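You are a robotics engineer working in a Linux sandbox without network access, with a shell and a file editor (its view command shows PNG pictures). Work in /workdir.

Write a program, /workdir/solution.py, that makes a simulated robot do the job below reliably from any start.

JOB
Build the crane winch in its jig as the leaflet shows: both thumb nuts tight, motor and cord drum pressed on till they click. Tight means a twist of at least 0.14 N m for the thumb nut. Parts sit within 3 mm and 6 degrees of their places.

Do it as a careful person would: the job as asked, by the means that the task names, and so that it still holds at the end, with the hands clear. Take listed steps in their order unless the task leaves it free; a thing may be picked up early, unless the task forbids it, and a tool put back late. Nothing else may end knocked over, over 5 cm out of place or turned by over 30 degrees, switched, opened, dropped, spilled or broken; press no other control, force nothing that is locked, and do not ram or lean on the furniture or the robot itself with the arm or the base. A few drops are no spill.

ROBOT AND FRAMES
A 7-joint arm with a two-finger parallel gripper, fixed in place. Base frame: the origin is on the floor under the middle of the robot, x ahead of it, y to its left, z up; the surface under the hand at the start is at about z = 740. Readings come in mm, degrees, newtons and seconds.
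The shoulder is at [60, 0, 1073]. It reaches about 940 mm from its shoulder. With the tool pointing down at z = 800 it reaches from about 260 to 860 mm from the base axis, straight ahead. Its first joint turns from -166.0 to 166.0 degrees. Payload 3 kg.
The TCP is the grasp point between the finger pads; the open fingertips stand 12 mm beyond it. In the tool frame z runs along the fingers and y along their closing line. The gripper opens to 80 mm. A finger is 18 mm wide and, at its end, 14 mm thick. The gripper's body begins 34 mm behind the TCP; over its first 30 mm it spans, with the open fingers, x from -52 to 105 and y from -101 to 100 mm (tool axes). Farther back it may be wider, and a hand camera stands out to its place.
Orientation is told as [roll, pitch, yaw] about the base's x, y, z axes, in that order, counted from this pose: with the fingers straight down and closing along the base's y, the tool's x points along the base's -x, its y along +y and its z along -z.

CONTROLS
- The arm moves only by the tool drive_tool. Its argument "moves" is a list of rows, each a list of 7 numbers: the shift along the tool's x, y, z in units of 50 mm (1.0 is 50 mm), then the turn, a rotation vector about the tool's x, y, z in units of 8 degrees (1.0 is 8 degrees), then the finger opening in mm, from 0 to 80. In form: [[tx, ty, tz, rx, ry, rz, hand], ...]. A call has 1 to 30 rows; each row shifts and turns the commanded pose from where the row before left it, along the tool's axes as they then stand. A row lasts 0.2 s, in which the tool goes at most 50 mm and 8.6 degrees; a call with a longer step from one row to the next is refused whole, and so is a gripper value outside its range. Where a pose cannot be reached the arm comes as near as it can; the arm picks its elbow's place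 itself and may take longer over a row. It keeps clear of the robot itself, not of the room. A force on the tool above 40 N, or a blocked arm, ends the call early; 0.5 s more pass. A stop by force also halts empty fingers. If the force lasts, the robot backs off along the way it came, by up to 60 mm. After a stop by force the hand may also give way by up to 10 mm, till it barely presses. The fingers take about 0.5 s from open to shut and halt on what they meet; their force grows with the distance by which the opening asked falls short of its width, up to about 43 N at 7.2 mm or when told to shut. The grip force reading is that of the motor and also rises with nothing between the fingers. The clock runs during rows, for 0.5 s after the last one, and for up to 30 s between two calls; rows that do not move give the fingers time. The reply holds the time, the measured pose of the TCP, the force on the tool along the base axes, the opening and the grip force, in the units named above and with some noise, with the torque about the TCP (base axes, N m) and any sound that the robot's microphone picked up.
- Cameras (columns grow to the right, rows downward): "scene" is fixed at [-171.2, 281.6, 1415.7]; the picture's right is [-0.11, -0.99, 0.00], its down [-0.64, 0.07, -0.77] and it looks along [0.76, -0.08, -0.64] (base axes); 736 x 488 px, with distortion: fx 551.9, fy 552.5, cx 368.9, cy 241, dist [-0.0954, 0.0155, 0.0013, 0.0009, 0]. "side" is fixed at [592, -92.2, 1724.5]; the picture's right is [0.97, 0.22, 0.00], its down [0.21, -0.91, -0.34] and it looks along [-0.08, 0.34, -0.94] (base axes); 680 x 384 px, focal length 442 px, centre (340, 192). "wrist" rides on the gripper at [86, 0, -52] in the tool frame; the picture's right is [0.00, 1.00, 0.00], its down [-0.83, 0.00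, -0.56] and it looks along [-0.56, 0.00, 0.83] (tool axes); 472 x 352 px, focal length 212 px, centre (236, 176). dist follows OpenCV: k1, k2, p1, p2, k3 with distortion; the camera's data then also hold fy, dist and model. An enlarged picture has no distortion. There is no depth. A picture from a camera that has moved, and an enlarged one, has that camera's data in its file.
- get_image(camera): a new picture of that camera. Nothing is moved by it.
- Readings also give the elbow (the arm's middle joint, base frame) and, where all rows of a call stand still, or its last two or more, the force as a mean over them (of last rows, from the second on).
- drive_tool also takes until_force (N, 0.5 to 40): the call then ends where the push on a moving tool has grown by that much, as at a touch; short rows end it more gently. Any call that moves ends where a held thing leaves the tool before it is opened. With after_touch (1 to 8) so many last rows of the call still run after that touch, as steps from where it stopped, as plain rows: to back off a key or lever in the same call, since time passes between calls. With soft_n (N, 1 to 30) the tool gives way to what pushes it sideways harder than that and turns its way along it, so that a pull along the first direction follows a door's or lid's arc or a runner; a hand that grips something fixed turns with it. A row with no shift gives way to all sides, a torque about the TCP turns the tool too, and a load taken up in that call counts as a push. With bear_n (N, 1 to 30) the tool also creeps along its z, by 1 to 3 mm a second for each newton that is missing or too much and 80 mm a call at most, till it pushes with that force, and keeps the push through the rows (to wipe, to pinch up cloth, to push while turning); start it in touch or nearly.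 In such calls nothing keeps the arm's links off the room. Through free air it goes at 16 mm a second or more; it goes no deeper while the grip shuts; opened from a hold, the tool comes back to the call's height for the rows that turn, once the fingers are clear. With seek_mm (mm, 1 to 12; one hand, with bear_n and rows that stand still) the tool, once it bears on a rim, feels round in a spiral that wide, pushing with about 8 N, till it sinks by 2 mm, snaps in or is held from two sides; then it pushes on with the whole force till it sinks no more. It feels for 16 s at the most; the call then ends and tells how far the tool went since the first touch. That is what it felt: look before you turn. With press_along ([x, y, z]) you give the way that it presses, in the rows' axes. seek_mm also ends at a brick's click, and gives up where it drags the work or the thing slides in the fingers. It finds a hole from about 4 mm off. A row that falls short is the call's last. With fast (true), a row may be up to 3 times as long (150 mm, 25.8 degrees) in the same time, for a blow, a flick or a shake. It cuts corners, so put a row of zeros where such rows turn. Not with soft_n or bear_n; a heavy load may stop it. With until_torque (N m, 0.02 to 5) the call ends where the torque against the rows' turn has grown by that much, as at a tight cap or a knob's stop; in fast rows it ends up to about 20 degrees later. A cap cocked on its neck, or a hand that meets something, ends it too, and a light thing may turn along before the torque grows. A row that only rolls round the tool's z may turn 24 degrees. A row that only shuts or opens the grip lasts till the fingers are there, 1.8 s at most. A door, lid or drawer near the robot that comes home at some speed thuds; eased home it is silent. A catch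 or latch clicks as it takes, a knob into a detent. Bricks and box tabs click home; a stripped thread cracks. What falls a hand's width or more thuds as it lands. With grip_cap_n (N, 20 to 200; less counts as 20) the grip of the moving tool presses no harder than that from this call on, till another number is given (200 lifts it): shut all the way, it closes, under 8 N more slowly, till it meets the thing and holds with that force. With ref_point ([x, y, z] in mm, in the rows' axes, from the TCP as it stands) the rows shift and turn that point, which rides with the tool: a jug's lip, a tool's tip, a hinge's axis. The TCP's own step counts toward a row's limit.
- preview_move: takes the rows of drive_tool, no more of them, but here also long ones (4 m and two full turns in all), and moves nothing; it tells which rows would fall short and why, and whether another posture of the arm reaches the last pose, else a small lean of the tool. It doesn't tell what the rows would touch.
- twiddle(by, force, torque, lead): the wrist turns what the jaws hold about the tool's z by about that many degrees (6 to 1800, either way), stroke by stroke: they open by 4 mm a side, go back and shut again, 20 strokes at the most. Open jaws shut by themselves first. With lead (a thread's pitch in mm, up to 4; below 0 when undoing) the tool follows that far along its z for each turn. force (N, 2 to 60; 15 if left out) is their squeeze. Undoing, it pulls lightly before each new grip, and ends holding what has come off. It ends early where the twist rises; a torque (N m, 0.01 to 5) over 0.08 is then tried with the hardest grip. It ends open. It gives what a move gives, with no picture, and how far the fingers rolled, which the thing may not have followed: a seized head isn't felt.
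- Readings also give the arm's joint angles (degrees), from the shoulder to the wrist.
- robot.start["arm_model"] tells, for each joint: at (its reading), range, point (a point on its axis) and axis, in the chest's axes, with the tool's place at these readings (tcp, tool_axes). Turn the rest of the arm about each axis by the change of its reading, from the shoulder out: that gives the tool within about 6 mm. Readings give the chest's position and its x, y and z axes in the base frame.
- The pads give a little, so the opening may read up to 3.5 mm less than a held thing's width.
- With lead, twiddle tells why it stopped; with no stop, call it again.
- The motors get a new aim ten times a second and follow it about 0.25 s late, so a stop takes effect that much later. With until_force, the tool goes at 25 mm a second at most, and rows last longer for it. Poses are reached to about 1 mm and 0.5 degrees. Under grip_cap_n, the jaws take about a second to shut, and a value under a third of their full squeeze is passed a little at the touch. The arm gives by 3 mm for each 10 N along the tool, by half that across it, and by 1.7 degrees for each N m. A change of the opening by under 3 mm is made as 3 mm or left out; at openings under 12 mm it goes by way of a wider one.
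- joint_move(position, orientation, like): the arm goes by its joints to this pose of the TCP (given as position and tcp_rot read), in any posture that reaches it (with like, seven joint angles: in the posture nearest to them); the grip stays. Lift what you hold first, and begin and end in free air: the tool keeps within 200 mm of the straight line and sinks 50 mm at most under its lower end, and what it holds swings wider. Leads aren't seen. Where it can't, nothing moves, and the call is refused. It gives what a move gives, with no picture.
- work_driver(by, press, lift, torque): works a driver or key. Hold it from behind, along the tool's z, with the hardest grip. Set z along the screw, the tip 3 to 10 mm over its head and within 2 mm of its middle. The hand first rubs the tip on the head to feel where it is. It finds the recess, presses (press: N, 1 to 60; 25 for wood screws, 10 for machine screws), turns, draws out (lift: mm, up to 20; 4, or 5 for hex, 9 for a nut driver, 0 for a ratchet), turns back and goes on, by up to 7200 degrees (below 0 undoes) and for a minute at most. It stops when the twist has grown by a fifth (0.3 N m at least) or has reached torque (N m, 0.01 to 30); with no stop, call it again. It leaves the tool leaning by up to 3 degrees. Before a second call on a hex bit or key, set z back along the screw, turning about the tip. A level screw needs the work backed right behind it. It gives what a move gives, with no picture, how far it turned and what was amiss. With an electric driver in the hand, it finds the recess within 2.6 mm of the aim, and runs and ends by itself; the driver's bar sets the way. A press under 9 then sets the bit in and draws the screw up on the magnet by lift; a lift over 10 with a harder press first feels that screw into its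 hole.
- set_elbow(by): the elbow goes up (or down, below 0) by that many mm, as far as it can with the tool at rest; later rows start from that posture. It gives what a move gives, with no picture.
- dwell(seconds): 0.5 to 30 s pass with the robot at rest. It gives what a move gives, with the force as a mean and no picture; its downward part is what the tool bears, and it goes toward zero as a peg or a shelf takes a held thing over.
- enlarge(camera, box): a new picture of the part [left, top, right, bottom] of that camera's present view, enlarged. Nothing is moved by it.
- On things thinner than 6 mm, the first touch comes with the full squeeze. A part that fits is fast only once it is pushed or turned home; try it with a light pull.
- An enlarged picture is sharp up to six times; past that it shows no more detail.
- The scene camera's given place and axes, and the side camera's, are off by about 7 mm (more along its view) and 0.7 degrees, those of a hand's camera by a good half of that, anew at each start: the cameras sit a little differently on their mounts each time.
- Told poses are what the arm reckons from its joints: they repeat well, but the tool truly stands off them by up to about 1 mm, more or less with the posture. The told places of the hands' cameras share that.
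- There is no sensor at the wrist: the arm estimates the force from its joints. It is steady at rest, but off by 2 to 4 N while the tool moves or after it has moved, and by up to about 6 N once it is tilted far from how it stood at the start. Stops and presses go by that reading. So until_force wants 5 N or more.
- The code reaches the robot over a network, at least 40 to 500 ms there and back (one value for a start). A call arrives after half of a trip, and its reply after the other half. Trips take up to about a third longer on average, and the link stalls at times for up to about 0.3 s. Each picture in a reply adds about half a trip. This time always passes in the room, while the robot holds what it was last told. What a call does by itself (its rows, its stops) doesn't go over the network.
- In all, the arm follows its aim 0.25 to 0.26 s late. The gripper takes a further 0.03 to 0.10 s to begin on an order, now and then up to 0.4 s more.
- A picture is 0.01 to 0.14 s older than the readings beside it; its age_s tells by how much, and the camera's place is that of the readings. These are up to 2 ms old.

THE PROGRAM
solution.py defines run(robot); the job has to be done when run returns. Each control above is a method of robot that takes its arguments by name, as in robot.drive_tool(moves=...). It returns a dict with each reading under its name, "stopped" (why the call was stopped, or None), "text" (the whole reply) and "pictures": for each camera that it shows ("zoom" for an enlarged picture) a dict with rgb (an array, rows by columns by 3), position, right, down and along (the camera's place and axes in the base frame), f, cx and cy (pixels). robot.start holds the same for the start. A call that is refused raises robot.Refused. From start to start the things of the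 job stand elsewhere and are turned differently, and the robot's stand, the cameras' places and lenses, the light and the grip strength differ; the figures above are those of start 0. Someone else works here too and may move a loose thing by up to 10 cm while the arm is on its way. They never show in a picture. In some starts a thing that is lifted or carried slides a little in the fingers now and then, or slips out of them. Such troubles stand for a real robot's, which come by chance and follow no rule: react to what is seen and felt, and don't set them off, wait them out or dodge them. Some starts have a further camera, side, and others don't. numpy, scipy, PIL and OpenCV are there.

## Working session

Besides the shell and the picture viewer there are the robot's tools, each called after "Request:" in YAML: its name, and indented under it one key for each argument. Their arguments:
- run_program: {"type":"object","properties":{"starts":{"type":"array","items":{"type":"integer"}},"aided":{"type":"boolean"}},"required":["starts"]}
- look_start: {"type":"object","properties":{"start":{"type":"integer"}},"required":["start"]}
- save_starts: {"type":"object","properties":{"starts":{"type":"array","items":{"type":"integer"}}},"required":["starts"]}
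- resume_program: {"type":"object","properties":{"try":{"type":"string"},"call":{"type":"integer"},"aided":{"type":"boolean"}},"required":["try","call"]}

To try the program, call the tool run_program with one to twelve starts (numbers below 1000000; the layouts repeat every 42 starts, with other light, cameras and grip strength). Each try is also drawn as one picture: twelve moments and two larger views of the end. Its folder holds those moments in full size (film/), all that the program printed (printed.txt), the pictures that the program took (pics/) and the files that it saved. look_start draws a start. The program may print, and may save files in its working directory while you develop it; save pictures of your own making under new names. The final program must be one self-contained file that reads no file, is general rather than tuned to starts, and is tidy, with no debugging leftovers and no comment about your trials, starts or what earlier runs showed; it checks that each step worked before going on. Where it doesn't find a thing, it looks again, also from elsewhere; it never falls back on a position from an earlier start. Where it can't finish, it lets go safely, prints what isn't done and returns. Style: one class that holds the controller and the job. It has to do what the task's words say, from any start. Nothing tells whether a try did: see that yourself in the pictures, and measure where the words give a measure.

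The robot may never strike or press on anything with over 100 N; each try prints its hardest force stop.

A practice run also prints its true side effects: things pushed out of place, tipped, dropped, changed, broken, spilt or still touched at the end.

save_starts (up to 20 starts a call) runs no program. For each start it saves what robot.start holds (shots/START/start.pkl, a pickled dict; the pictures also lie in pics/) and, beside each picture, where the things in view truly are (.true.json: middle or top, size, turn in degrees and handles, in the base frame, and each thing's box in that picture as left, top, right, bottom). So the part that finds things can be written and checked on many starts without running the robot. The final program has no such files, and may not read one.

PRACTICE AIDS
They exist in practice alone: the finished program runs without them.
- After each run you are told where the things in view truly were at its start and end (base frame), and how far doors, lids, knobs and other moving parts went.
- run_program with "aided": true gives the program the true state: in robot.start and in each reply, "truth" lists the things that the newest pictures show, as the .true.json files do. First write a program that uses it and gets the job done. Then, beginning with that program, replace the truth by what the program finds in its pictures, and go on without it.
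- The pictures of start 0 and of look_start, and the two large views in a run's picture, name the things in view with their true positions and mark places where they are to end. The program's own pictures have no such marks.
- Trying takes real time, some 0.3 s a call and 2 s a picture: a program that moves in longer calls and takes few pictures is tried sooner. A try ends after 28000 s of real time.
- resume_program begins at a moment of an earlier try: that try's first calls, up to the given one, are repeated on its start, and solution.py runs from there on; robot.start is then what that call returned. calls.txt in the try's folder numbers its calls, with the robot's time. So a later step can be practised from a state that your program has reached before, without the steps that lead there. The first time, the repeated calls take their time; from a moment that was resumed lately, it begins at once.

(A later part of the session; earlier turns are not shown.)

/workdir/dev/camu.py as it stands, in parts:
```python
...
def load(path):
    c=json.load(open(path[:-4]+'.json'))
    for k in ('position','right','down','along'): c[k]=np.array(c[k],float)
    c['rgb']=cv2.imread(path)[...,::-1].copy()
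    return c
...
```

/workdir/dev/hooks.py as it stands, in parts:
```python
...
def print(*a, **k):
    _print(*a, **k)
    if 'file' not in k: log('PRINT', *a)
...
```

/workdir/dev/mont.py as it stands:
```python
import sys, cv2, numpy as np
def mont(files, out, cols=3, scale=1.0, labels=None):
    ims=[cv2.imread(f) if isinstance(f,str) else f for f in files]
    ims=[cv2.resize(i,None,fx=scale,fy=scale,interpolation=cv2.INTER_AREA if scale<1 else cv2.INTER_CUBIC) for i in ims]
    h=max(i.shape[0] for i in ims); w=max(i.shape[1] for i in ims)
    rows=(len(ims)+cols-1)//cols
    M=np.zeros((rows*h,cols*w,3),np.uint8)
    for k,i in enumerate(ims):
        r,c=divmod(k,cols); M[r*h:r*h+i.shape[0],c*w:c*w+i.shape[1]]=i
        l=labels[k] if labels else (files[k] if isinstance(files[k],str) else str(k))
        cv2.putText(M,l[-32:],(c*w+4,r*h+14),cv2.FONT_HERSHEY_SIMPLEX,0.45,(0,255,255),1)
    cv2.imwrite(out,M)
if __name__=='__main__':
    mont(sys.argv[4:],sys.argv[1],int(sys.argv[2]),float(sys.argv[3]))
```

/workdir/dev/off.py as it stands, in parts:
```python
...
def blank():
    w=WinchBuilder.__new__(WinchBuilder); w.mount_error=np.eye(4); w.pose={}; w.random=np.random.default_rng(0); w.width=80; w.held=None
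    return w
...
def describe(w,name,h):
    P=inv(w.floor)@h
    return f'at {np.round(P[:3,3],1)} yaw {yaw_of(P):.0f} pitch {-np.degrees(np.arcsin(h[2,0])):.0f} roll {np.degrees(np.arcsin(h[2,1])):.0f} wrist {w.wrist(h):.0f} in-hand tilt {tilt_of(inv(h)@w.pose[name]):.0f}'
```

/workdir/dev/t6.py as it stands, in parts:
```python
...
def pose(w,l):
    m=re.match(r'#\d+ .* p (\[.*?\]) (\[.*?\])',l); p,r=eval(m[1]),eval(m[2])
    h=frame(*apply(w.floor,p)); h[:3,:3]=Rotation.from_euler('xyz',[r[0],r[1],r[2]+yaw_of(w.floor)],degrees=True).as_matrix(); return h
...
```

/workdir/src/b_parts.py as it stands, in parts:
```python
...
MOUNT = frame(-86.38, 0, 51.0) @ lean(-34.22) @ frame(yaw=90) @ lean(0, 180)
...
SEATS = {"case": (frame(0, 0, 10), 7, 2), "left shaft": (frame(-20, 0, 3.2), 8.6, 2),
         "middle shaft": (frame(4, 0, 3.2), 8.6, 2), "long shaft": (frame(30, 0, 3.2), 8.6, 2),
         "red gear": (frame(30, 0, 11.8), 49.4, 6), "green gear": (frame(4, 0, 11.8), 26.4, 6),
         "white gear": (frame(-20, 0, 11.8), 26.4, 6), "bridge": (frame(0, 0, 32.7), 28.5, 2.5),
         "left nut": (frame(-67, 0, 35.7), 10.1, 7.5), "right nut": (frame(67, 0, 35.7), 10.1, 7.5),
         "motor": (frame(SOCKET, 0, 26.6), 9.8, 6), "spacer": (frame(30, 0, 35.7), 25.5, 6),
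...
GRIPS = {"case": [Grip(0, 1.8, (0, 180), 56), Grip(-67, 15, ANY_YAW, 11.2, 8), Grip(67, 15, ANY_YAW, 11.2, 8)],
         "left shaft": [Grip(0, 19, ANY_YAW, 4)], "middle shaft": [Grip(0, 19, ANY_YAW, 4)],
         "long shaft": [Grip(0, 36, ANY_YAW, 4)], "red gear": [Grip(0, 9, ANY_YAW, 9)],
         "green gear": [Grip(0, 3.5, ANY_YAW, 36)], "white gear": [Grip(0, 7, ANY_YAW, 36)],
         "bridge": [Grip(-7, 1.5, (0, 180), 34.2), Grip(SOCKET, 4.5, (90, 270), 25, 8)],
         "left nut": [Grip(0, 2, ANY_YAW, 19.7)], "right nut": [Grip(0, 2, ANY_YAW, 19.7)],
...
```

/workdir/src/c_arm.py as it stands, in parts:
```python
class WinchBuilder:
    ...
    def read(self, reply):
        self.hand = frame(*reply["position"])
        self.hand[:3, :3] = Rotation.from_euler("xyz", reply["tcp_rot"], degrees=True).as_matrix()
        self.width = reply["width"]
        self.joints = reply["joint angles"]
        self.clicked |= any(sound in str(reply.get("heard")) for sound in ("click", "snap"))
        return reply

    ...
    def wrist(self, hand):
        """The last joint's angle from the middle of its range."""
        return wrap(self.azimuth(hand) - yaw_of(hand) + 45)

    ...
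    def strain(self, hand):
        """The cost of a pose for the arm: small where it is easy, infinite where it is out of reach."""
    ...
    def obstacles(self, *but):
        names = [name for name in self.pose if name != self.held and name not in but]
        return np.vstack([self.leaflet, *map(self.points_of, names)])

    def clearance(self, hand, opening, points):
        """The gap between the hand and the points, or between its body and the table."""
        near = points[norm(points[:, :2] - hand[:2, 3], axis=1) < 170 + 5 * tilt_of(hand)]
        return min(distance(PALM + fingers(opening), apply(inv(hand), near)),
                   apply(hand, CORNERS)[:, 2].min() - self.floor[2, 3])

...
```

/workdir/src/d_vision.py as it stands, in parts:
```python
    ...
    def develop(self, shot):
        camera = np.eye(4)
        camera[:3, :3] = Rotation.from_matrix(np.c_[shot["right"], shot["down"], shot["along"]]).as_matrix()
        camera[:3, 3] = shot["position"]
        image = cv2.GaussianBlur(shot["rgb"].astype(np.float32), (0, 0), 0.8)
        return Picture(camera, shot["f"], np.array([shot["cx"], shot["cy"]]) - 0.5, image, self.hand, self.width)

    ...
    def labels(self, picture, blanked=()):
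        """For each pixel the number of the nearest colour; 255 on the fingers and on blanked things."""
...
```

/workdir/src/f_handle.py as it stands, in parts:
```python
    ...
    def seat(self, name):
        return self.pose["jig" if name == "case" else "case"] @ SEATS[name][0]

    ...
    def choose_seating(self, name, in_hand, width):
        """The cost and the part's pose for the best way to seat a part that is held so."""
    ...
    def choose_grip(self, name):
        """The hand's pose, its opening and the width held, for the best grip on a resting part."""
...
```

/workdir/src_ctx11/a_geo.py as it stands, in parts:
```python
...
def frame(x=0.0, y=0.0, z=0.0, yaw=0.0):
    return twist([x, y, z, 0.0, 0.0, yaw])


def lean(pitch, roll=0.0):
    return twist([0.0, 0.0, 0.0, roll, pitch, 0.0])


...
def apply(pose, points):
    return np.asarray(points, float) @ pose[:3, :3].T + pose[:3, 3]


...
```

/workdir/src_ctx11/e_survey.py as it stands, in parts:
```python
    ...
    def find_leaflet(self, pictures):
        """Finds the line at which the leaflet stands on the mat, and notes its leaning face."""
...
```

View /workdir/dev/v2.png

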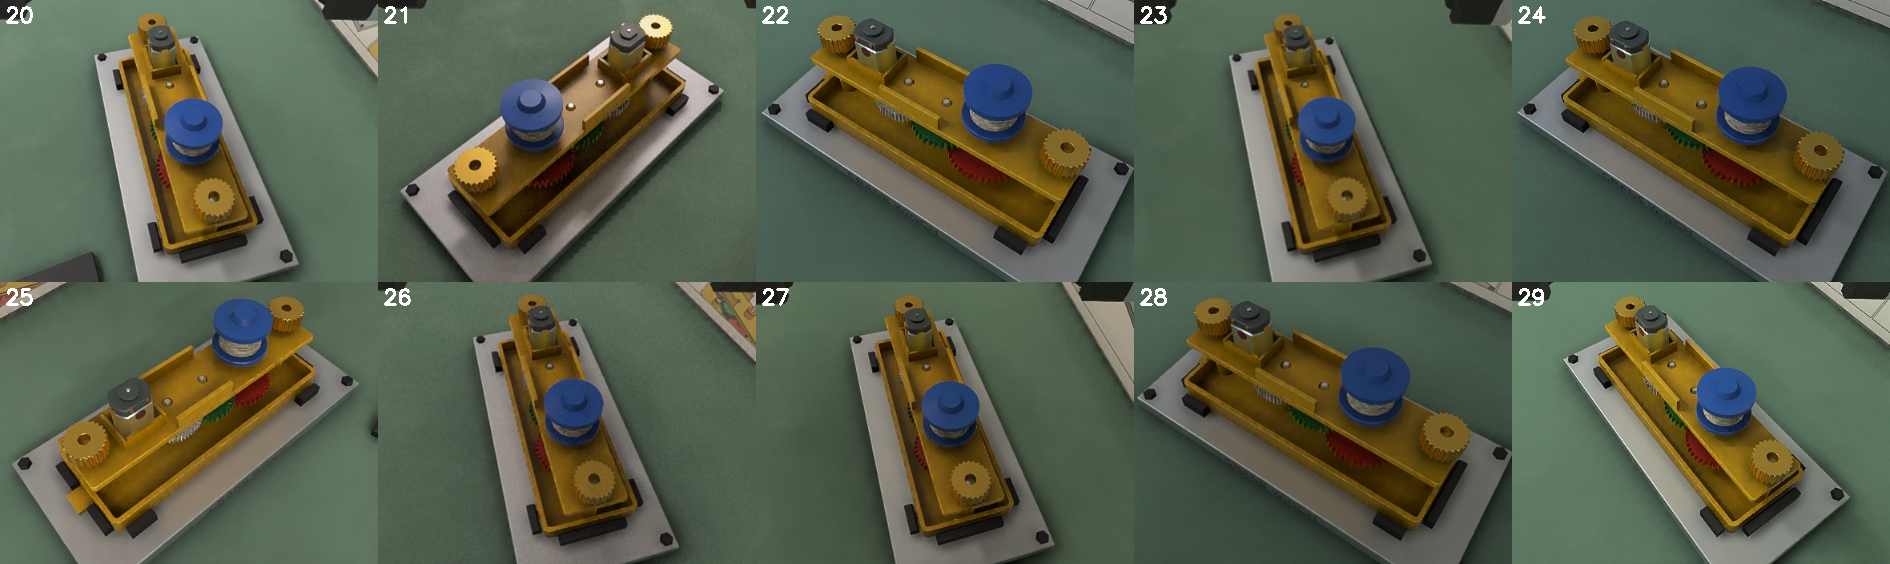

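Request:
run_program:
  starts: [30,31,32,33,34,35,36,37,38,39,40,41]
  aided: false

```text
start 30: the program ran to its end; ended at 850 s after 423 calls; force stops 0; side effects: none; picture: runs/046_start30/film.png
truly, at the start (base frame, mm): winch case middle [359.0, 401.0, 763.0], turned -73.0 degrees; long shaft middle [609.0, 143.0, 775.0], turned 131.0 degrees; short shaft middle [639.0, 109.0, 763.0], turned 131.0 degrees; short shaft middle [669.0, 76.0, 763.0], turned 131.0 degrees; red gear middle [621.0, 54.0, 756.0], turned 131.0 degrees; green gear middle [664.0, 5.0, 756.0], turned 131.0 degrees; white gear middle [578.0, 103.0, 756.0], turned 131.0 degrees; bridge plate middle [457.0, 189.0, 746.0], turned 119.0 degrees; spacer middle [595.0, 408.0, 744.0], turned -97.0 degrees; thumb nut middle [495.0, 248.0, 747.0], turned 150.0 degrees; thumb nut middle [479.0, 291.0, 747.0], turned 9.0 degrees; winch motor middle [702.0, 34.0, 766.0], turned -49.0 degrees; cord drum middle [916.0, 143.0, 752.0], turned 69.0 degrees; centre column middle [224.0, 648.0, 801.0], turned -45.0 degrees
truly, at the end (base frame, mm): winch case middle [596.0, 277.0, 773.0], turned -45.0 degrees; short shaft middle [602.0, 271.0, 770.0], turned 123.0 degrees; short shaft middle [585.0, 288.0, 770.0], turned 78.0 degrees; red gear middle [621.0, 253.0, 772.0], turned -179.0 degrees; green gear middle [602.0, 271.0, 772.0], turned -180.0 degrees; white gear middle [585.0, 288.0, 772.0], turned 152.0 degrees; bridge plate middle [600.0, 273.0, 789.0], turned -45.0 degrees; spacer middle [621.0, 252.0, 790.0], turned -157.0 degrees; thumb nut middle [552.0, 321.0, 793.0], turned -157.0 degrees; thumb nut middle [647.0, 226.0, 793.0], turned -39.0 degrees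; winch motor middle [571.0, 302.0, 796.0], turned -44.0 degrees; cord drum middle [621.0, 252.0, 807.0], turned 127.0 degrees; leaflet middle [790.0, 399.0, 873.0], turned -44.0 degrees; gear stand middle [636.0, 67.0, 749.0], turned -49.0 degrees
Trying again: the drum lies where it cannot be gripped well.
Trying again: the drum lies where it cannot be gripped well.
Trying again: the drum lies where it cannot be gripped well.
Trying again: the drum lies where it cannot be gripped well.
Trying again: the drum lies where it cannot be gripped well.
Trying again: the drum lies where it cannot be gripped well.
The winch is built.

start 31: the program ran to its end; ended at 689 s after 373 calls; force stops 0; side effects: none; picture: runs/046_start31/film.png
truly, at the start (base frame, mm): winch case middle [612.0, 446.0, 763.0], turned -27.0 degrees; long shaft middle [779.0, 49.0, 775.0], turned 118.0 degrees; red gear middle [769.0, -40.0, 756.0], turned 118.0 degrees; green gear middle [800.0, -98.0, 756.0], turned 118.0 degrees; white gear middle [739.0, 17.0, 756.0], turned 118.0 degrees; bridge plate middle [473.0, 121.0, 746.0], turned -51.0 degrees; spacer middle [622.0, 128.0, 744.0], turned 41.0 degrees; thumb nut middle [372.0, 286.0, 747.0], turned 95.0 degrees; thumb nut middle [490.0, 241.0, 747.0], turned -90.0 degrees; winch motor middle [843.0, -78.0, 766.0], turned -62.0 degrees; cord drum middle [635.0, 49.0, 752.0], turned 97.0 degrees; centre column middle [295.0, 578.0, 801.0], turned -45.0 degrees; collar middle [231.0, 521.0, 744.0], turned 135.0 degrees; top knob middle [175.0, 479.0, 755.0], turned -45.0 degrees; crown gear middle [111.0, 542.0, 748.0], turned -45.0 degrees
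truly, at the end (base frame, mm): winch case middle [666.0, 207.0, 773.0], turned -45.0 degrees; short shaft middle [673.0, 200.0, 770.0], turned 123.0 degrees; red gear middle [691.0, 182.0, 772.0], turned 165.0 degrees; green gear middle [673.0, 200.0, 772.0], turned -180.0 degrees; white gear middle [656.0, 217.0, 772.0], turned 150.0 degrees; bridge plate middle [670.0, 203.0, 789.0], turned -45.0 degrees; thumb nut middle [622.0, 250.0, 793.0], turned 31.0 degrees; thumb nut middle [717.0, 156.0, 793.0], turned 166.0 degrees; winch motor middle [641.0, 232.0, 796.0], turned -45.0 degrees; cord drum middle [691.0, 182.0, 807.0], turned 67.0 degrees; gear stand middle [789.0, -31.0, 749.0], turned -63.0 degrees; leaflet middle [936.0, 293.0, 873.0], turned -31.0 degrees
The winch is built.

start 32: the program ran to its end; ended at 1070 s after 496 calls; force stops 1, the hardest at 40 N; side effects: none; picture: runs/046_start32/film.png
truly, at the start (base frame, mm): winch case middle [342.0, 487.0, 763.0], turned 169.0 degrees; long shaft middle [657.0, 190.0, 775.0], turned 140.0 degrees; red gear middle [682.0, 103.0, 756.0], turned 140.0 degrees; green gear middle [732.0, 61.0, 756.0], turned 140.0 degrees; white gear middle [632.0, 145.0, 756.0], turned 140.0 degrees; bridge plate middle [439.0, 137.0, 746.0], turned -12.0 degrees; spacer middle [621.0, 48.0, 744.0], turned 47.0 degrees; thumb nut middle [277.0, 261.0, 747.0], turned 147.0 degrees; thumb nut middle [328.0, 366.0, 747.0], turned -128.0 degrees; winch motor middle [764.0, 95.0, 766.0], turned -40.0 degrees; cord drum middle [543.0, 68.0, 752.0], turned -131.0 degrees; gear stand middle [695.0, 118.0, 749.0], turned -40.0 degrees
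truly, at the end (base frame, mm): winch case middle [525.0, 277.0, 773.0], turned -45.0 degrees; short shaft middle [532.0, 271.0, 770.0], turned 65.0 degrees; short shaft middle [515.0, 288.0, 770.0], turned 102.0 degrees; red gear middle [550.0, 252.0, 772.0], turned 119.0 degrees; green gear middle [531.0, 271.0, 772.0], turned 179.0 degrees; white gear middle [515.0, 287.0, 772.0], turned 163.0 degrees; bridge plate middle [529.0, 273.0, 789.0], turned -45.0 degrees; thumb nut middle [576.0, 226.0, 793.0], turned 124.0 degrees; thumb nut middle [481.0, 321.0, 793.0], turned -68.0 degrees; winch motor middle [501.0, 302.0, 796.0], turned -45.0 degrees; cord drum middle [550.0, 252.0, 807.0], turned -75.0 degrees; gear stand middle [702.0, 107.0, 749.0], turned -38.0 degrees; leaflet middle [763.0, 361.0, 873.0], turned -37.0 degrees
Trying again: the middle shaft slipped out of the fingers.
Trying again: the middle shaft lies where it cannot be gripped well.
Trying again: the middle shaft has to be gripped anew.
Trying again: the middle shaft has to be gripped anew.
Trying again: the left nut is not where it was.
Trying again: the drum slipped out of the fingers.
The winch is built.

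start 33: the program ran to its end; ended at 710 s after 408 calls; force stops 0; side effects: none; picture: runs/046_start33/film.png
truly, at the start (base frame, mm): winch case middle [485.0, 228.0, 763.0], turned 12.0 degrees; long shaft middle [641.0, 163.0, 775.0], turned 167.0 degrees; red gear middle [703.0, 97.0, 756.0], turned 167.0 degrees; green gear middle [766.0, 83.0, 756.0], turned 167.0 degrees; white gear middle [639.0, 112.0, 756.0], turned 167.0 degrees; bridge plate middle [307.0, 447.0, 746.0], turned -102.0 degrees; spacer middle [813.0, 312.0, 744.0], turned 117.0 degrees; thumb nut middle [529.0, 538.0, 747.0], turned 150.0 degrees; thumb nut middle [477.0, 412.0, 747.0], turned 3.0 degrees; winch motor middle [780.0, 128.0, 766.0], turned -13.0 degrees; cord drum middle [613.0, 35.0, 752.0], turned -134.0 degrees; gear stand middle [707.0, 117.0, 749.0], turned -13.0 degrees
truly, at the end (base frame, mm): winch case middle [631.0, 313.0, 773.0], turned -45.0 degrees; short shaft middle [637.0, 307.0, 770.0], turned -166.0 degrees; short shaft middle [620.0, 324.0, 770.0], turned 93.0 degrees; red gear middle [656.0, 288.0, 772.0], turned -135.0 degrees; green gear middle [638.0, 307.0, 772.0], turned -172.0 degrees; white gear middle [621.0, 324.0, 772.0], turned -168.0 degrees; bridge plate middle [634.0, 309.0, 789.0], turned -45.0 degrees; thumb nut middle [587.0, 357.0, 793.0], turned 109.0 degrees; thumb nut middle [682.0, 262.0, 793.0], turned -28.0 degrees; winch motor middle [606.0, 338.0, 796.0], turned -45.0 degrees; cord drum middle [656.0, 288.0, 807.0], turned -74.0 degrees; gear stand middle [709.0, 117.0, 749.0], turned -13.0 degrees; leaflet middle [839.0, 484.0, 873.0], turned -47.0 degrees
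The winch is built.

start 34: the program ran to its end; ended at 844 s after 420 calls; force stops 0; side effects: none; picture: runs/046_start34/film.png
truly, at the start (base frame, mm): winch case middle [415.0, 399.0, 763.0], turned -130.0 degrees; long shaft middle [708.0, 234.0, 775.0], turned 112.0 degrees; red gear middle [689.0, 146.0, 756.0], turned 112.0 degrees; green gear middle [713.0, 85.0, 756.0], turned 112.0 degrees; white gear middle [665.0, 206.0, 756.0], turned 112.0 degrees; bridge plate middle [326.0, 520.0, 746.0], turned 31.0 degrees; spacer middle [470.0, 164.0, 744.0], turned 16.0 degrees; thumb nut middle [447.0, 534.0, 747.0], turned -110.0 degrees; thumb nut middle [536.0, 474.0, 747.0], turned 155.0 degrees; winch motor middle [758.0, 100.0, 766.0], turned -68.0 degrees; cord drum middle [758.0, 341.0, 752.0], turned -118.0 degrees
truly, at the end (base frame, mm): winch case middle [596.0, 348.0, 773.0], turned -45.0 degrees; short shaft middle [602.0, 341.0, 770.0], turned 123.0 degrees; short shaft middle [585.0, 358.0, 770.0], turned 57.0 degrees; red gear middle [621.0, 323.0, 772.0], turned 166.0 degrees; green gear middle [602.0, 341.0, 772.0], turned -179.0 degrees; white gear middle [585.0, 358.0, 772.0], turned 90.0 degrees; bridge plate middle [599.0, 344.0, 789.0], turned -45.0 degrees; thumb nut middle [552.0, 392.0, 793.0], turned 28.0 degrees; thumb nut middle [647.0, 297.0, 793.0], turned 61.0 degrees; winch motor middle [570.0, 373.0, 796.0], turned -45.0 degrees; cord drum middle [620.0, 323.0, 807.0], turned -87.0 degrees; gear stand middle [707.0, 153.0, 749.0], turned -68.0 degrees; leaflet middle [860.0, 472.0, 873.0], turned -40.0 degrees
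Trying again: the left nut slipped out of the fingers.
Trying again: the left nut has to be gripped anew.
Trying again: the left nut has to be gripped anew.
The winch is built.

start 35: the program ran to its end; ended at 669 s after 376 calls; force stops 0; side effects: none; picture: runs/046_start35/film.png
truly, at the start (base frame, mm): winch case middle [462.0, 471.0, 763.0], turned -46.0 degrees; long shaft middle [742.0, 100.0, 775.0], turned 131.0 degrees; red gear middle [754.0, 11.0, 756.0], turned 131.0 degrees; green gear middle [797.0, -38.0, 756.0], turned 131.0 degrees; white gear middle [711.0, 60.0, 756.0], turned 131.0 degrees; bridge plate middle [383.0, 241.0, 746.0], turned 8.0 degrees; spacer middle [534.0, 12.0, 744.0], turned -145.0 degrees; thumb nut middle [552.0, 118.0, 747.0], turned -162.0 degrees; thumb nut middle [493.0, 66.0, 747.0], turned 79.0 degrees; winch motor middle [834.0, -9.0, 766.0], turned -49.0 degrees; cord drum middle [604.0, -1.0, 752.0], turned -109.0 degrees; gear stand middle [769.0, 24.0, 749.0], turned -49.0 degrees
truly, at the end (base frame, mm): winch case middle [631.0, 242.0, 773.0], turned -45.0 degrees; short shaft middle [621.0, 252.0, 770.0], turned 74.0 degrees; red gear middle [656.0, 217.0, 772.0], turned 118.0 degrees; green gear middle [637.0, 236.0, 772.0], turned -179.0 degrees; white gear middle [620.0, 252.0, 772.0], turned 150.0 degrees; bridge plate middle [635.0, 238.0, 789.0], turned -45.0 degrees; thumb nut middle [587.0, 286.0, 793.0], turned -170.0 degrees; thumb nut middle [682.0, 191.0, 793.0], turned 22.0 degrees; winch motor middle [606.0, 267.0, 796.0], turned -45.0 degrees; cord drum middle [656.0, 217.0, 807.0], turned -94.0 degrees; leaflet middle [792.0, 401.0, 873.0],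 turned -52.0 degrees; gear stand middle [769.0, 24.0, 749.0], turned -49.0 degrees
The winch is built.

start 36: the program ran to its end; ended at 790 s after 373 calls; force stops 0; side effects: none; picture: runs/046_start36/film.png
truly, at the start (base frame, mm): winch case middle [514.0, 406.0, 763.0], turned 103.0 degrees; long shaft middle [819.0, 8.0, 775.0], turned 147.0 degrees; red gear middle [854.0, -75.0, 756.0], turned 147.0 degrees; green gear middle [909.0, -110.0, 756.0], turned 147.0 degrees; white gear middle [800.0, -39.0, 756.0], turned 147.0 degrees; bridge plate middle [749.0, 314.0, 746.0], turned -42.0 degrees; spacer middle [596.0, 234.0, 744.0], turned -16.0 degrees; thumb nut middle [576.0, 173.0, 747.0], turned -124.0 degrees; thumb nut middle [485.0, 141.0, 747.0], turned -116.0 degrees; winch motor middle [937.0, -72.0, 766.0], turned -33.0 degrees; cord drum middle [631.0, 167.0, 752.0], turned -43.0 degrees
truly, at the end (base frame, mm): winch case middle [737.0, 207.0, 773.0], turned -45.0 degrees; short shaft middle [744.0, 200.0, 770.0], turned 148.0 degrees; short shaft middle [727.0, 217.0, 770.0], turned 168.0 degrees; red gear middle [762.0, 182.0, 772.0], turned 150.0 degrees; green gear middle [744.0, 200.0, 772.0], turned 89.0 degrees; white gear middle [727.0, 217.0, 772.0], turned -166.0 degrees; bridge plate middle [741.0, 203.0, 789.0], turned -45.0 degrees; thumb nut middle [694.0, 250.0, 793.0], turned -161.0 degrees; thumb nut middle [788.0, 156.0, 793.0], turned 132.0 degrees; winch motor middle [712.0, 232.0, 796.0], turned -44.0 degrees; cord drum middle [762.0, 182.0, 807.0], turned -29.0 degrees; gear stand middle [865.0, -59.0, 749.0], turned -33.0 degrees; leaflet middle [922.0, 395.0, 873.0],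 turned -37.0 degrees
The winch is built.

start 37: the program ran to its end; ended at 736 s after 380 calls; force stops 0; side effects: none; picture: runs/046_start37/film.png
truly, at the start (base frame, mm): winch case middle [580.0, 362.0, 763.0], turned 137.0 degrees; long shaft middle [743.0, 185.0, 775.0], turned 123.0 degrees; red gear middle [742.0, 95.0, 756.0], turned 123.0 degrees; green gear middle [777.0, 40.0, 756.0], turned 123.0 degrees; white gear middle [706.0, 150.0, 756.0], turned 123.0 degrees; bridge plate middle [438.0, 453.0, 746.0], turned -180.0 degrees; spacer middle [696.0, 31.0, 744.0], turned 36.0 degrees; thumb nut middle [634.0, 48.0, 747.0], turned 36.0 degrees; thumb nut middle [654.0, 6.0, 747.0], turned -78.0 degrees; winch motor middle [818.0, 63.0, 766.0], turned -57.0 degrees; cord drum middle [546.0, 82.0, 752.0], turned 142.0 degrees
truly, at the end (base frame, mm): winch case middle [561.0, 242.0, 773.0], turned -45.0 degrees; short shaft middle [567.0, 235.0, 770.0], turned 146.0 degrees; short shaft middle [550.0, 252.0, 770.0], turned 146.0 degrees; red gear middle [586.0, 217.0, 772.0], turned 148.0 degrees; green gear middle [567.0, 235.0, 772.0], turned 179.0 degrees; white gear middle [550.0, 252.0, 772.0], turned 148.0 degrees; bridge plate middle [565.0, 238.0, 789.0], turned -45.0 degrees; spacer middle [586.0, 217.0, 790.0], turned 52.0 degrees; thumb nut middle [612.0, 191.0, 793.0], turned -42.0 degrees; thumb nut middle [517.0, 286.0, 793.0], turned -84.0 degrees; winch motor middle [536.0, 267.0, 796.0], turned -46.0 degrees; cord drum middle [586.0, 217.0, 807.0], turned 126.0 degrees; gear stand middle [759.0, 108.0, 749.0], turned -57.0 degrees; leaflet middle [736.0, 435.0, 873.0], turned -42.0 degrees
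The winch is built.

start 38: the program ran to its end; ended at 1080 s after 465 calls; force stops 2, the hardest at 40 N; side effects: none; picture: runs/046_start38/film.png
truly, at the start (base frame, mm): winch case middle [285.0, 692.0, 763.0], turned -134.0 degrees; long shaft middle [550.0, 345.0, 775.0], turned 171.0 degrees; red gear middle [616.0, 284.0, 756.0], turned 171.0 degrees; green gear middle [681.0, 274.0, 756.0], turned 171.0 degrees; white gear middle [552.0, 294.0, 756.0], turned 171.0 degrees; bridge plate middle [182.0, 486.0, 746.0], turned 131.0 degrees; spacer middle [336.0, 295.0, 744.0], turned 32.0 degrees; thumb nut middle [165.0, 666.0, 747.0], turned 142.0 degrees; thumb nut middle [388.0, 323.0, 747.0], turned -174.0 degrees; winch motor middle [691.0, 320.0, 766.0], turned -9.0 degrees; cord drum middle [334.0, 427.0, 752.0], turned 170.0 degrees
truly, at the end (base frame, mm): winch case middle [419.0, 524.0, 773.0], turned -45.0 degrees; red gear middle [443.0, 500.0, 772.0], turned 165.0 degrees; green gear middle [425.0, 518.0, 772.0], turned 180.0 degrees; white gear middle [409.0, 535.0, 772.0], turned 180.0 degrees; bridge plate middle [188.0, 554.0, 746.0], turned 105.0 degrees; spacer middle [336.0, 295.0, 744.0], turned 32.0 degrees; thumb nut middle [165.0, 666.0, 747.0], turned 142.0 degrees; thumb nut middle [388.0, 323.0, 747.0], turned -174.0 degrees; winch motor middle [691.0, 320.0, 766.0], turned -9.0 degrees; cord drum middle [334.0, 427.0, 752.0], turned 170.0 degrees; collar middle [-16.0, 839.0, 744.0], turned 135.0 degrees; top knob middle [-73.0, 797.0, 755.0], turned -45.0 degrees; centre column middle [47.0, 896.0, 801.0], turned -45.0 degrees
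Trying again: the long shaft slipped out of the fingers.
Trying again: the bridge has to be gripped anew.
Trying again: the bridge has to be gripped anew.
Trying again: the bridge is not where it was.
Trying again: the bridge has to be gripped anew.
Trying again: the bridge has to be gripped anew.
Trying again: the bridge is not where it was.
Trying again: the bridge has to be gripped anew.
Trying again: the bridge has to be gripped anew.
Trying again: the bridge has to be gripped anew.
Trying again: the bridge has to be gripped anew.
Trying again: the bridge has to be gripped anew.
Trying again: the fingers missed the bridge.
Trying again: the bridge has to be gripped anew.
Trying again: the bridge has to be gripped anew.
Trying again: the bridge has to be gripped anew.
Trying again: the bridge has to be gripped anew.
Stopped: no way was found to mount the bridge.
Not done: bridge, left nut, right nut, motor, spacer, drum.

start 39: the program ran to its end; ended at 736 s after 171 calls; force stops 0; side effects: none; picture: runs/046_start39/film.png
truly, at the start (base frame, mm): winch case middle [380.0, 573.0, 763.0], turned 55.0 degrees; long shaft middle [775.0, 170.0, 775.0], turned 110.0 degrees; short shaft middle [790.0, 128.0, 763.0], turned 110.0 degrees; short shaft middle [805.0, 86.0, 763.0], turned 110.0 degrees; red gear middle [753.0, 83.0, 756.0], turned 110.0 degrees; green gear middle [775.0, 22.0, 756.0], turned 110.0 degrees; white gear middle [731.0, 144.0, 756.0], turned 110.0 degrees; bridge plate middle [397.0, 243.0, 746.0], turned -25.0 degrees; spacer middle [576.0, 169.0, 744.0], turned -127.0 degrees; thumb nut middle [470.0, 354.0, 747.0], turned -90.0 degrees; thumb nut middle [526.0, 92.0, 747.0], turned 118.0 degrees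; winch motor middle [820.0, 35.0, 766.0], turned -70.0 degrees; cord drum middle [601.0, 4.0, 752.0], turned -145.0 degrees; centre column middle [224.0, 648.0, 801.0], turned -45.0 degrees; collar middle [161.0, 592.0, 744.0], turned 135.0 degrees
truly, at the end (base frame, mm): winch case middle [596.0, 278.0, 773.0], turned -45.0 degrees; long shaft middle [775.0, 170.0, 775.0], turned 110.0 degrees; short shaft middle [790.0, 128.0, 763.0], turned 110.0 degrees; short shaft middle [648.0, 254.0, 755.0], turned 51.0 degrees; red gear middle [753.0, 83.0, 756.0], turned 110.0 degrees; green gear middle [775.0, 22.0, 756.0], turned 110.0 degrees; white gear middle [731.0, 144.0, 756.0], turned 110.0 degrees; bridge plate middle [397.0, 243.0, 746.0], turned -25.0 degrees; spacer middle [576.0, 169.0, 744.0], turned -127.0 degrees; thumb nut middle [470.0, 354.0, 747.0], turned -90.0 degrees; thumb nut middle [526.0, 92.0, 747.0], turned 118.0 degrees; winch motor middle [821.0, 35.0, 766.0], turned -70.0 degrees; cord drum middle [601.0, 4.0, 752.0], turned -145.0 degrees; leaflet middle [820.0, 400.0, 873.0], turned -58.0 degrees; gear stand middle [772.0, 90.0, 749.0], turned -70.0 degrees
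Trying again: the left shaft slipped out of the fingers.
Trying again: the left shaft lies where it cannot be gripped well.
Trying again: the left shaft lies where it cannot be gripped well.
Trying again: the left shaft lies where it cannot be gripped well.
Trying again: the left shaft lies where it cannot be gripped well.
Trying again: the left shaft lies where it cannot be gripped well.
Trying again: the left shaft lies where it cannot be gripped well.
Trying again: the left shaft lies where it cannot be gripped well.
Trying again: the left shaft lies where it cannot be gripped well.
Trying again: the left shaft lies where it cannot be gripped well.
Trying again: the left shaft lies where it cannot be gripped well.
Trying again: the left shaft lies where it cannot be gripped well.
Trying again: the left shaft lies where it cannot be gripped well.
Trying again: the left shaft lies where it cannot be gripped well.
Trying again: the left shaft lies where it cannot be gripped well.
Trying again: the left shaft lies where it cannot be gripped well.
Stopped: no way was found to mount the left shaft.
Not done: left shaft, middle shaft, long shaft, red gear, green gear, white gear, bridge, left nut, right nut, motor, spacer, drum.

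start 40: the program ran to its end; ended at 1381 s after 482 calls; force stops 0; side effects: none; picture: runs/046_start40/film.png
truly, at the start (base frame, mm): winch case middle [318.0, 663.0, 763.0], turned 156.0 degrees; long shaft middle [614.0, 318.0, 775.0], turned 146.0 degrees; short shaft middle [688.0, 268.0, 763.0], turned 146.0 degrees; red gear middle [647.0, 235.0, 756.0], turned 146.0 degrees; green gear middle [701.0, 198.0, 756.0], turned 146.0 degrees; white gear middle [594.0, 271.0, 756.0], turned 146.0 degrees; bridge plate middle [370.0, 380.0, 746.0], turned 144.0 degrees; spacer middle [191.0, 428.0, 744.0], turned -173.0 degrees; thumb nut middle [306.0, 511.0, 747.0], turned -24.0 degrees; thumb nut middle [589.0, 473.0, 747.0], turned 96.0 degrees; winch motor middle [730.0, 235.0, 766.0], turned -34.0 degrees; cord drum middle [807.0, 130.0, 752.0], turned -149.0 degrees; gear stand middle [658.0, 251.0, 749.0], turned -34.0 degrees; leaflet middle [631.0, 653.0, 873.0], turned -41.0 degrees
truly, at the end (base frame, mm): winch case middle [489.0, 455.0, 773.0], turned -45.0 degrees; red gear middle [514.0, 430.0, 772.0], turned -151.0 degrees; green gear middle [496.0, 449.0, 772.0], turned -179.0 degrees; white gear middle [479.0, 466.0, 772.0], turned 150.0 degrees; bridge plate middle [493.0, 451.0, 789.0], turned -45.0 degrees; spacer middle [515.0, 430.0, 790.0], turned 157.0 degrees; thumb nut middle [445.0, 498.0, 793.0], turned -68.0 degrees; thumb nut middle [540.0, 404.0, 793.0], turned 72.0 degrees; winch motor middle [465.0, 480.0, 796.0], turned -45.0 degrees; cord drum middle [807.0, 130.0, 752.0], turned -149.0 degrees; gear stand middle [659.0, 251.0, 749.0], turned -34.0 degrees
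Stopped: the drum was not found.
Not done: drum.

start 41: the program ran to its end; ended at 714 s after 373 calls; force stops 0; side effects: none; picture: runs/046_start41/film.png
truly, at the start (base frame, mm): winch case middle [371.0, 539.0, 763.0], turned -27.0 degrees; long shaft middle [763.0, 189.0, 775.0], turned 126.0 degrees; red gear middle [766.0, 99.0, 756.0], turned 126.0 degrees; green gear middle [804.0, 46.0, 756.0], turned 126.0 degrees; white gear middle [728.0, 152.0, 756.0], turned 126.0 degrees; bridge plate middle [530.0, 48.0, 746.0], turned 143.0 degrees; spacer middle [580.0, 112.0, 744.0], turned -90.0 degrees; thumb nut middle [625.0, 342.0, 747.0], turned -130.0 degrees; thumb nut middle [438.0, 398.0, 747.0], turned -5.0 degrees; winch motor middle [844.0, 71.0, 766.0], turned -54.0 degrees; cord drum middle [440.0, 235.0, 752.0], turned 32.0 degrees; centre column middle [224.0, 648.0, 801.0], turned -45.0 degrees; top knob middle [104.0, 549.0, 755.0], turned -45.0 degrees; collar middle [161.0, 592.0, 744.0], turned 135.0 degrees; crown gear middle [40.0, 613.0, 748.0], turned -45.0 degrees
truly, at the end (base frame, mm): winch case middle [596.0, 277.0, 773.0], turned -45.0 degrees; short shaft middle [602.0, 271.0, 770.0], turned 123.0 degrees; short shaft middle [585.0, 288.0, 770.0], turned 77.0 degrees; red gear middle [620.0, 252.0, 772.0], turned 164.0 degrees; green gear middle [602.0, 271.0, 772.0], turned 180.0 degrees; white gear middle [585.0, 288.0, 772.0], turned 150.0 degrees; bridge plate middle [599.0, 274.0, 789.0], turned -45.0 degrees; spacer middle [620.0, 252.0, 790.0], turned -90.0 degrees; thumb nut middle [647.0, 226.0, 793.0], turned 159.0 degrees; thumb nut middle [552.0, 321.0, 793.0], turned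 -50.0 degrees; winch motor middle [571.0, 303.0, 796.0], turned -46.0 degrees; cord drum middle [620.0, 253.0, 807.0], turned -13.0 degrees; gear stand middle [782.0, 111.0, 749.0], turned -54.0 degrees; leaflet middle [704.0, 498.0, 873.0], turned -44.0 degrees
The winch is built.
```

View /workdir/runs/046_start40/film.png

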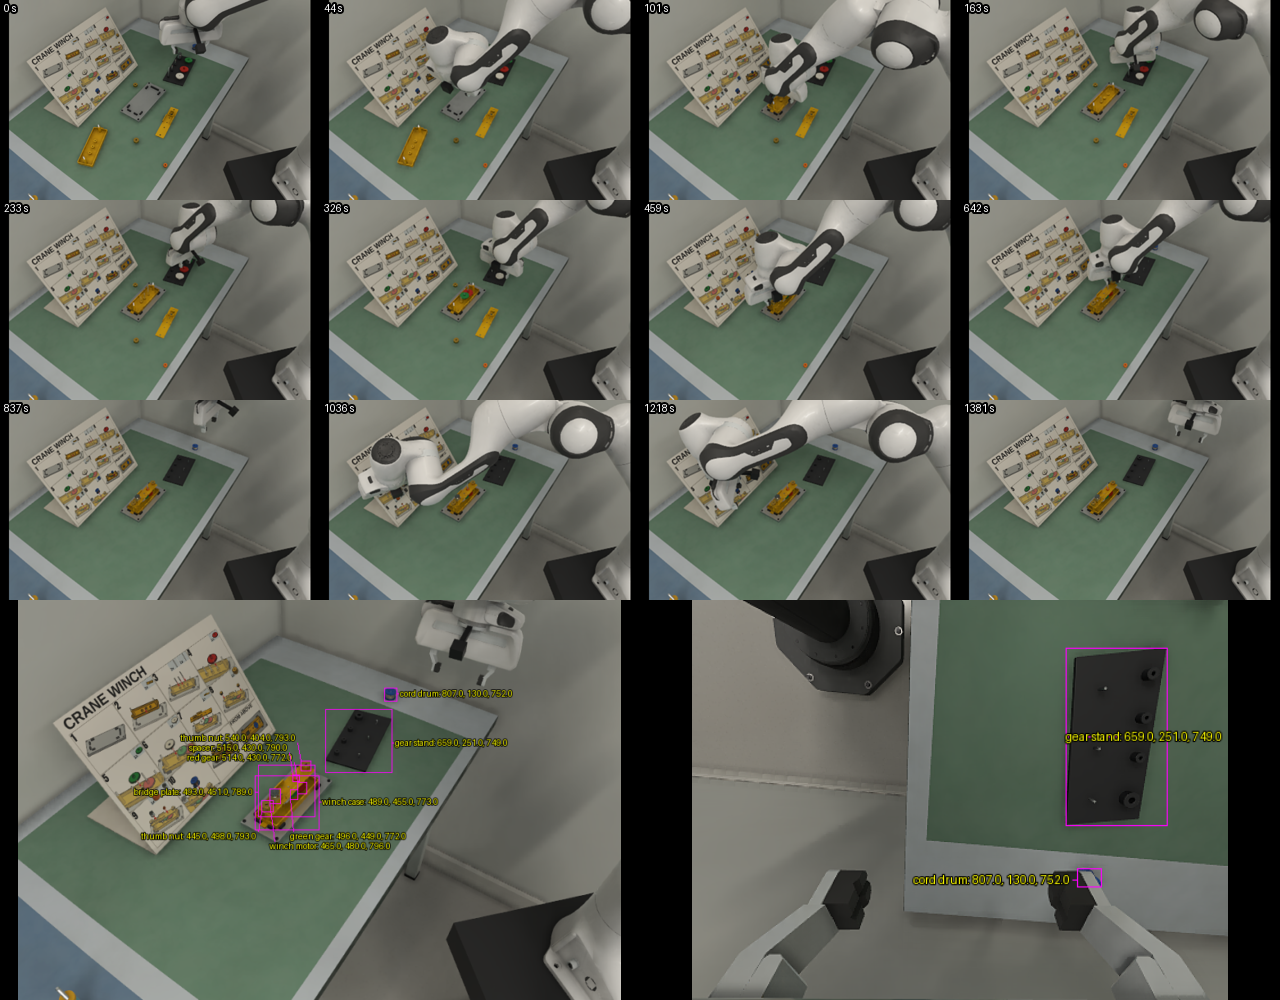

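View /workdir/runs/046_start38/film.png

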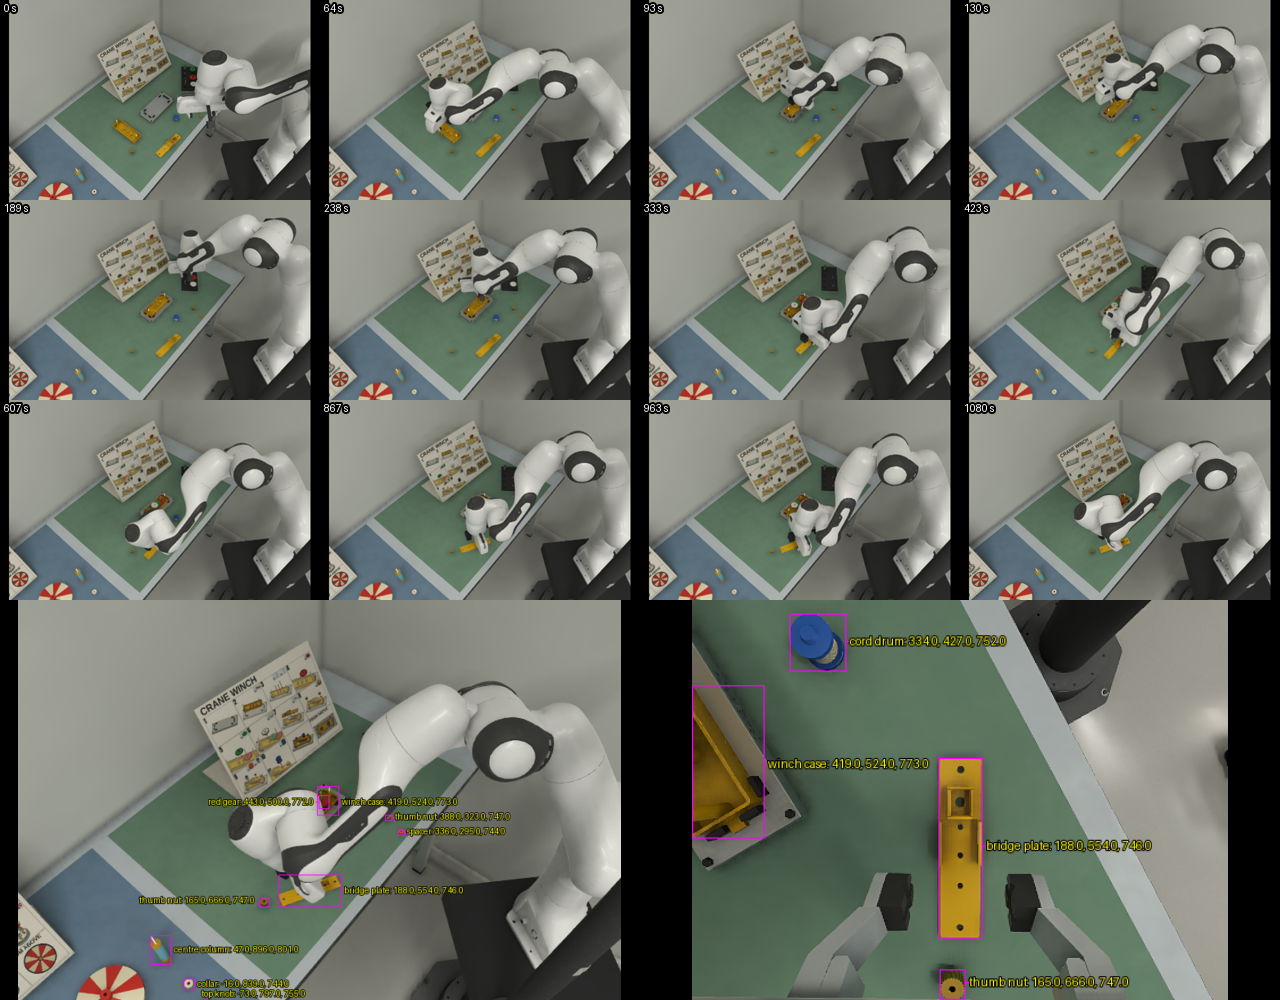

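```bash
cd /workdir; ls runs/046_start38/pics | head -20; cat runs/046_start38/pics/004_zoom.json | head -c 700; echo; head -30 runs/046_start38/calls.txt | tr '\n' ';'
```

```text
000_scene.json
000_scene.png
000_side.json
000_side.png
000_wrist.json
000_wrist.png
002_zoom.json
002_zoom.png
005_zoom.json
005_zoom.png
007_zoom.json
007_zoom.png
015_zoom.json
015_zoom.png
018_zoom.json
018_zoom.png
020_zoom.json
020_zoom.png
023_zoom.json
023_zoom.png

1 3.6 s drive_tool;2 3.9 s enlarge;3 7.9 s drive_tool;4 8.0 s enlarge;5 10.9 s drive_tool;6 11.1 s enlarge;7 15.4 s drive_tool;8 17.1 s drive_tool;9 19.6 s drive_tool;10 20.9 s drive_tool;11 25.2 s drive_tool;12 25.4 s enlarge;13 28.4 s drive_tool;14 28.5 s enlarge;15 31.3 s drive_tool;16 31.4 s enlarge;17 34.2 s drive_tool;18 34.3 s enlarge;19 37.3 s drive_tool;20 37.4 s enlarge;21 64.3 s drive_tool;22 64.5 s enlarge;23 72.9 s drive_tool;24 73.1 s enlarge;25 77.2 s drive_tool;26 79.1 s drive_tool;27 79.2 s enlarge;28 81.0 s drive_tool;29 83.0 s drive_tool;30 86.9 s drive_tool;cat: runs/046_start38/pics/004_zoom.json: No such file or directory
```

```bash
cd /workdir; cat runs/046_start38/pics/005_zoom.json | tr -d ' \n' | head -c 600; echo; cat > dev/t8.py <<'EOF'
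exec(open('dev/off.py').read())
def LZ(w,f):
    j=json.load(open(f[:-3]+'json')); j['rgb']=cv2.imread(f)[...,::-1]
    w.width=80; w.hand=np.eye(4); p=w.develop(j); return p._replace(hand=p.camera@inv(MOUNT))
def scene(run,case,yaw,upto,parts={}):
    w=blank(); w.joints=[0]*7; w.tried=[]; w.astray=set(); w.on_tray=[]; w.opening=80
    w.floor=frame(*case,739.5,yaw)@frame(5); w.pose['jig']=w.floor
    fs=sorted(glob.glob(f'runs/{run}/pics/*_zoom.png'))
    w.pics=[LZ(w,f) for f in fs[:3]]
    w.find_leaflet(w.pics[1:3]); w.built=[]
    for n in SEATS:
        if n==upto: break
        w.pose[n]=w.seat(n); w.built.append(n)
    for n,(x,y,a) in parts.items(): w.pose[n]=frame(x,y,739.5,a)
    w.hand=w.aim=w.floor@frame(0,0,100,90)
    return w
if __name__=='__main__':
    w=scene('046_start38',(419,524),-45,'bridge',{'bridge':(182,486,131),'drum':(334,427,0),'spacer':(336,295,0),'left nut':(165,666,0),'right nut':(388,323,0)})
    L=apply(inv(w.floor),w.leaflet); print('leaflet',L[L[:,2]<1][[0,-1]].round())
    for g in GRIPS['bridge']:
      for yaw in g.yaws:
        for pitch in (0,10,-10,20):
            hold=frame(g.x,0,g.z+9*abs(np.sin(np.radians(pitch))),yaw)@lean(pitch)@frame(z=12)
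            h=w.seat('bridge')@hold; p=w.pose['bridge']@hold
            print(g.x,yaw,pitch,'seat strain %.1f wrist %.0f gap %.1f'%(w.strain(h),w.wrist(h),w.clearance(h,g.width+6,w.obstacles('bridge'))),'cost %.1f'%w.choose_seating('bridge',inv(hold),g.width)[0],'| pick strain %.1f wrist %.0f'%(w.strain(p),w.wrist(p)))
EOF
python dev/t8.py
```

```text
{"position":[89.8,427.8,1072.4],"right":[-0.7099,0.7043,0.0036],"down":[0.6328,0.6356,0.4421],"along":[0.3091,0.3161,-0.8969],"f":211.7,"cx":236.0,"cy":176.0,"age_s":0.041}
leaflet [[-400.  174.    0.]
 [ 390.  134.    0.]]
-7 0 0 seat strain inf wrist 146 gap 3.4 cost inf | pick strain 0.0 wrist -11
-7 0 10 seat strain inf wrist 146 gap 6.1 cost inf | pick strain 0.0 wrist -11
-7 0 -10 seat strain inf wrist 146 gap 3.4 cost inf | pick strain 0.0 wrist -11
-7 0 20 seat strain inf wrist 145 gap 7.9 cost inf | pick strain 0.0 wrist -10
-7 180 0 seat strain 0.0 wrist -34 gap 3.4 cost 0.9 | pick strain inf wrist 169
-7 180 10 seat strain 0.0 wrist -34 gap 3.4 cost 0.9 | pick strain inf wrist 169
-7 180 -10 seat strain 0.0 wrist -34 gap 6.1 cost 0.8 | pick strain inf wrist 169
-7 180 20 seat strain 0.0 wrist -34 gap 3.5 cost 0.9 | pick strain inf wrist 169
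-40.6 90 0 seat strain 0.0 wrist 59 gap -6.1 cost inf | pick strain 0.0 wrist -104
-40.6 90 10 seat strain 0.0 wrist 59 gap -6.1 cost inf | pick strain 0.0 wrist -104
-40.6 90 -10 seat strain 0.0 wrist 59 gap -6.1 cost inf | pick strain 0.0 wrist -104
-40.6 90 20 seat strain 0.0 wrist 59 gap -5.6 cost inf | pick strain 0.0 wrist -104
-40.6 270 0 seat strain 0.3 wrist -121 gap -6.1 cost inf | pick strain 0.0 wrist 76
-40.6 270 10 seat strain 0.3 wrist -121 gap -6.1 cost inf | pick strain 0.0 wrist 76
-40.6 270 -10 seat strain 0.3 wrist -121 gap -6.1 cost inf | pick strain 0.0 wrist 76
-40.6 270 20 seat strain 0.3 wrist -121 gap -5.6 cost inf | pick strain 0.0 wrist 76
```

```bash
cd /workdir; cat > dev/t9.py <<'EOF'
exec(open('dev/t8.py').read().split("if __name__")[0])
w=scene('046_start30',(596,277),-45,'drum',{'drum':(916,143,0),'tray':(636,67,-49)})
L=apply(inv(w.floor),w.leaflet); print('leaflet x',np.unique(L[:,0].round()).astype(int).tolist()[::3],L[L[:,2]<1][[0,-1]].round())
print('drum',apply(inv(w.floor),(916,143,740)))
w.fish_out=lambda n:None
for lf in (w.leaflet,w.leaflet[L[:,0]<275]):
    w.leaflet=lf
    try: h,o,wd=w.choose_grip('drum'); print(describe(w,'drum',h),w.strain(h))
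    except RuntimeError as e: print(e)
    w.pose['drum']=frame(916,143,739.5)
w=scene('046_start40',(489,455),-45,'drum',{'tray':(659,251,-34)})
fs=sorted(glob.glob('runs/046_start40/pics/*_zoom.png'))
wide=[f for f in fs if json.load(open(f[:-3]+'json'))['f']<212]
print([f[-12:-9] for f in wide])
pal=np.zeros((256,3),'u1'); pal[:9]=[(80,140,80),(0,220,220),(40,130,180),(0,120,255),(0,0,255),(0,255,0),(255,0,0),(200,200,200),(30,30,30)]; pal[255]=(255,0,255)
ims=[]
for f in [wide[2]]+[f for f in wide if int(f[-12:-9])>380][:6][1::3]:
    p=LZ(w,f); ims.append(np.vstack([cv2.imread(f)[::-1,::-1],pal[w.labels(p)][::-1,::-1]]))
cv2.imwrite('dev/v3.png',np.hstack(ims))
EOF
python dev/t9.py
```

```text
leaflet x [-400, -370, -160, -130, -100, -70, -40, -10, 20, 50, 80, 110, 140, 170, 200, 230, 260, 320, 380] [[-400.  118.    0.]
 [ 390.  126.    0.]]
drum [316.02647866 131.5218613    0.5       ]
the drum lies where it cannot be gripped well
the drum lies where it cannot be gripped well
['002', '005', '007', '394', '396', '398', '400', '402', '405']
```

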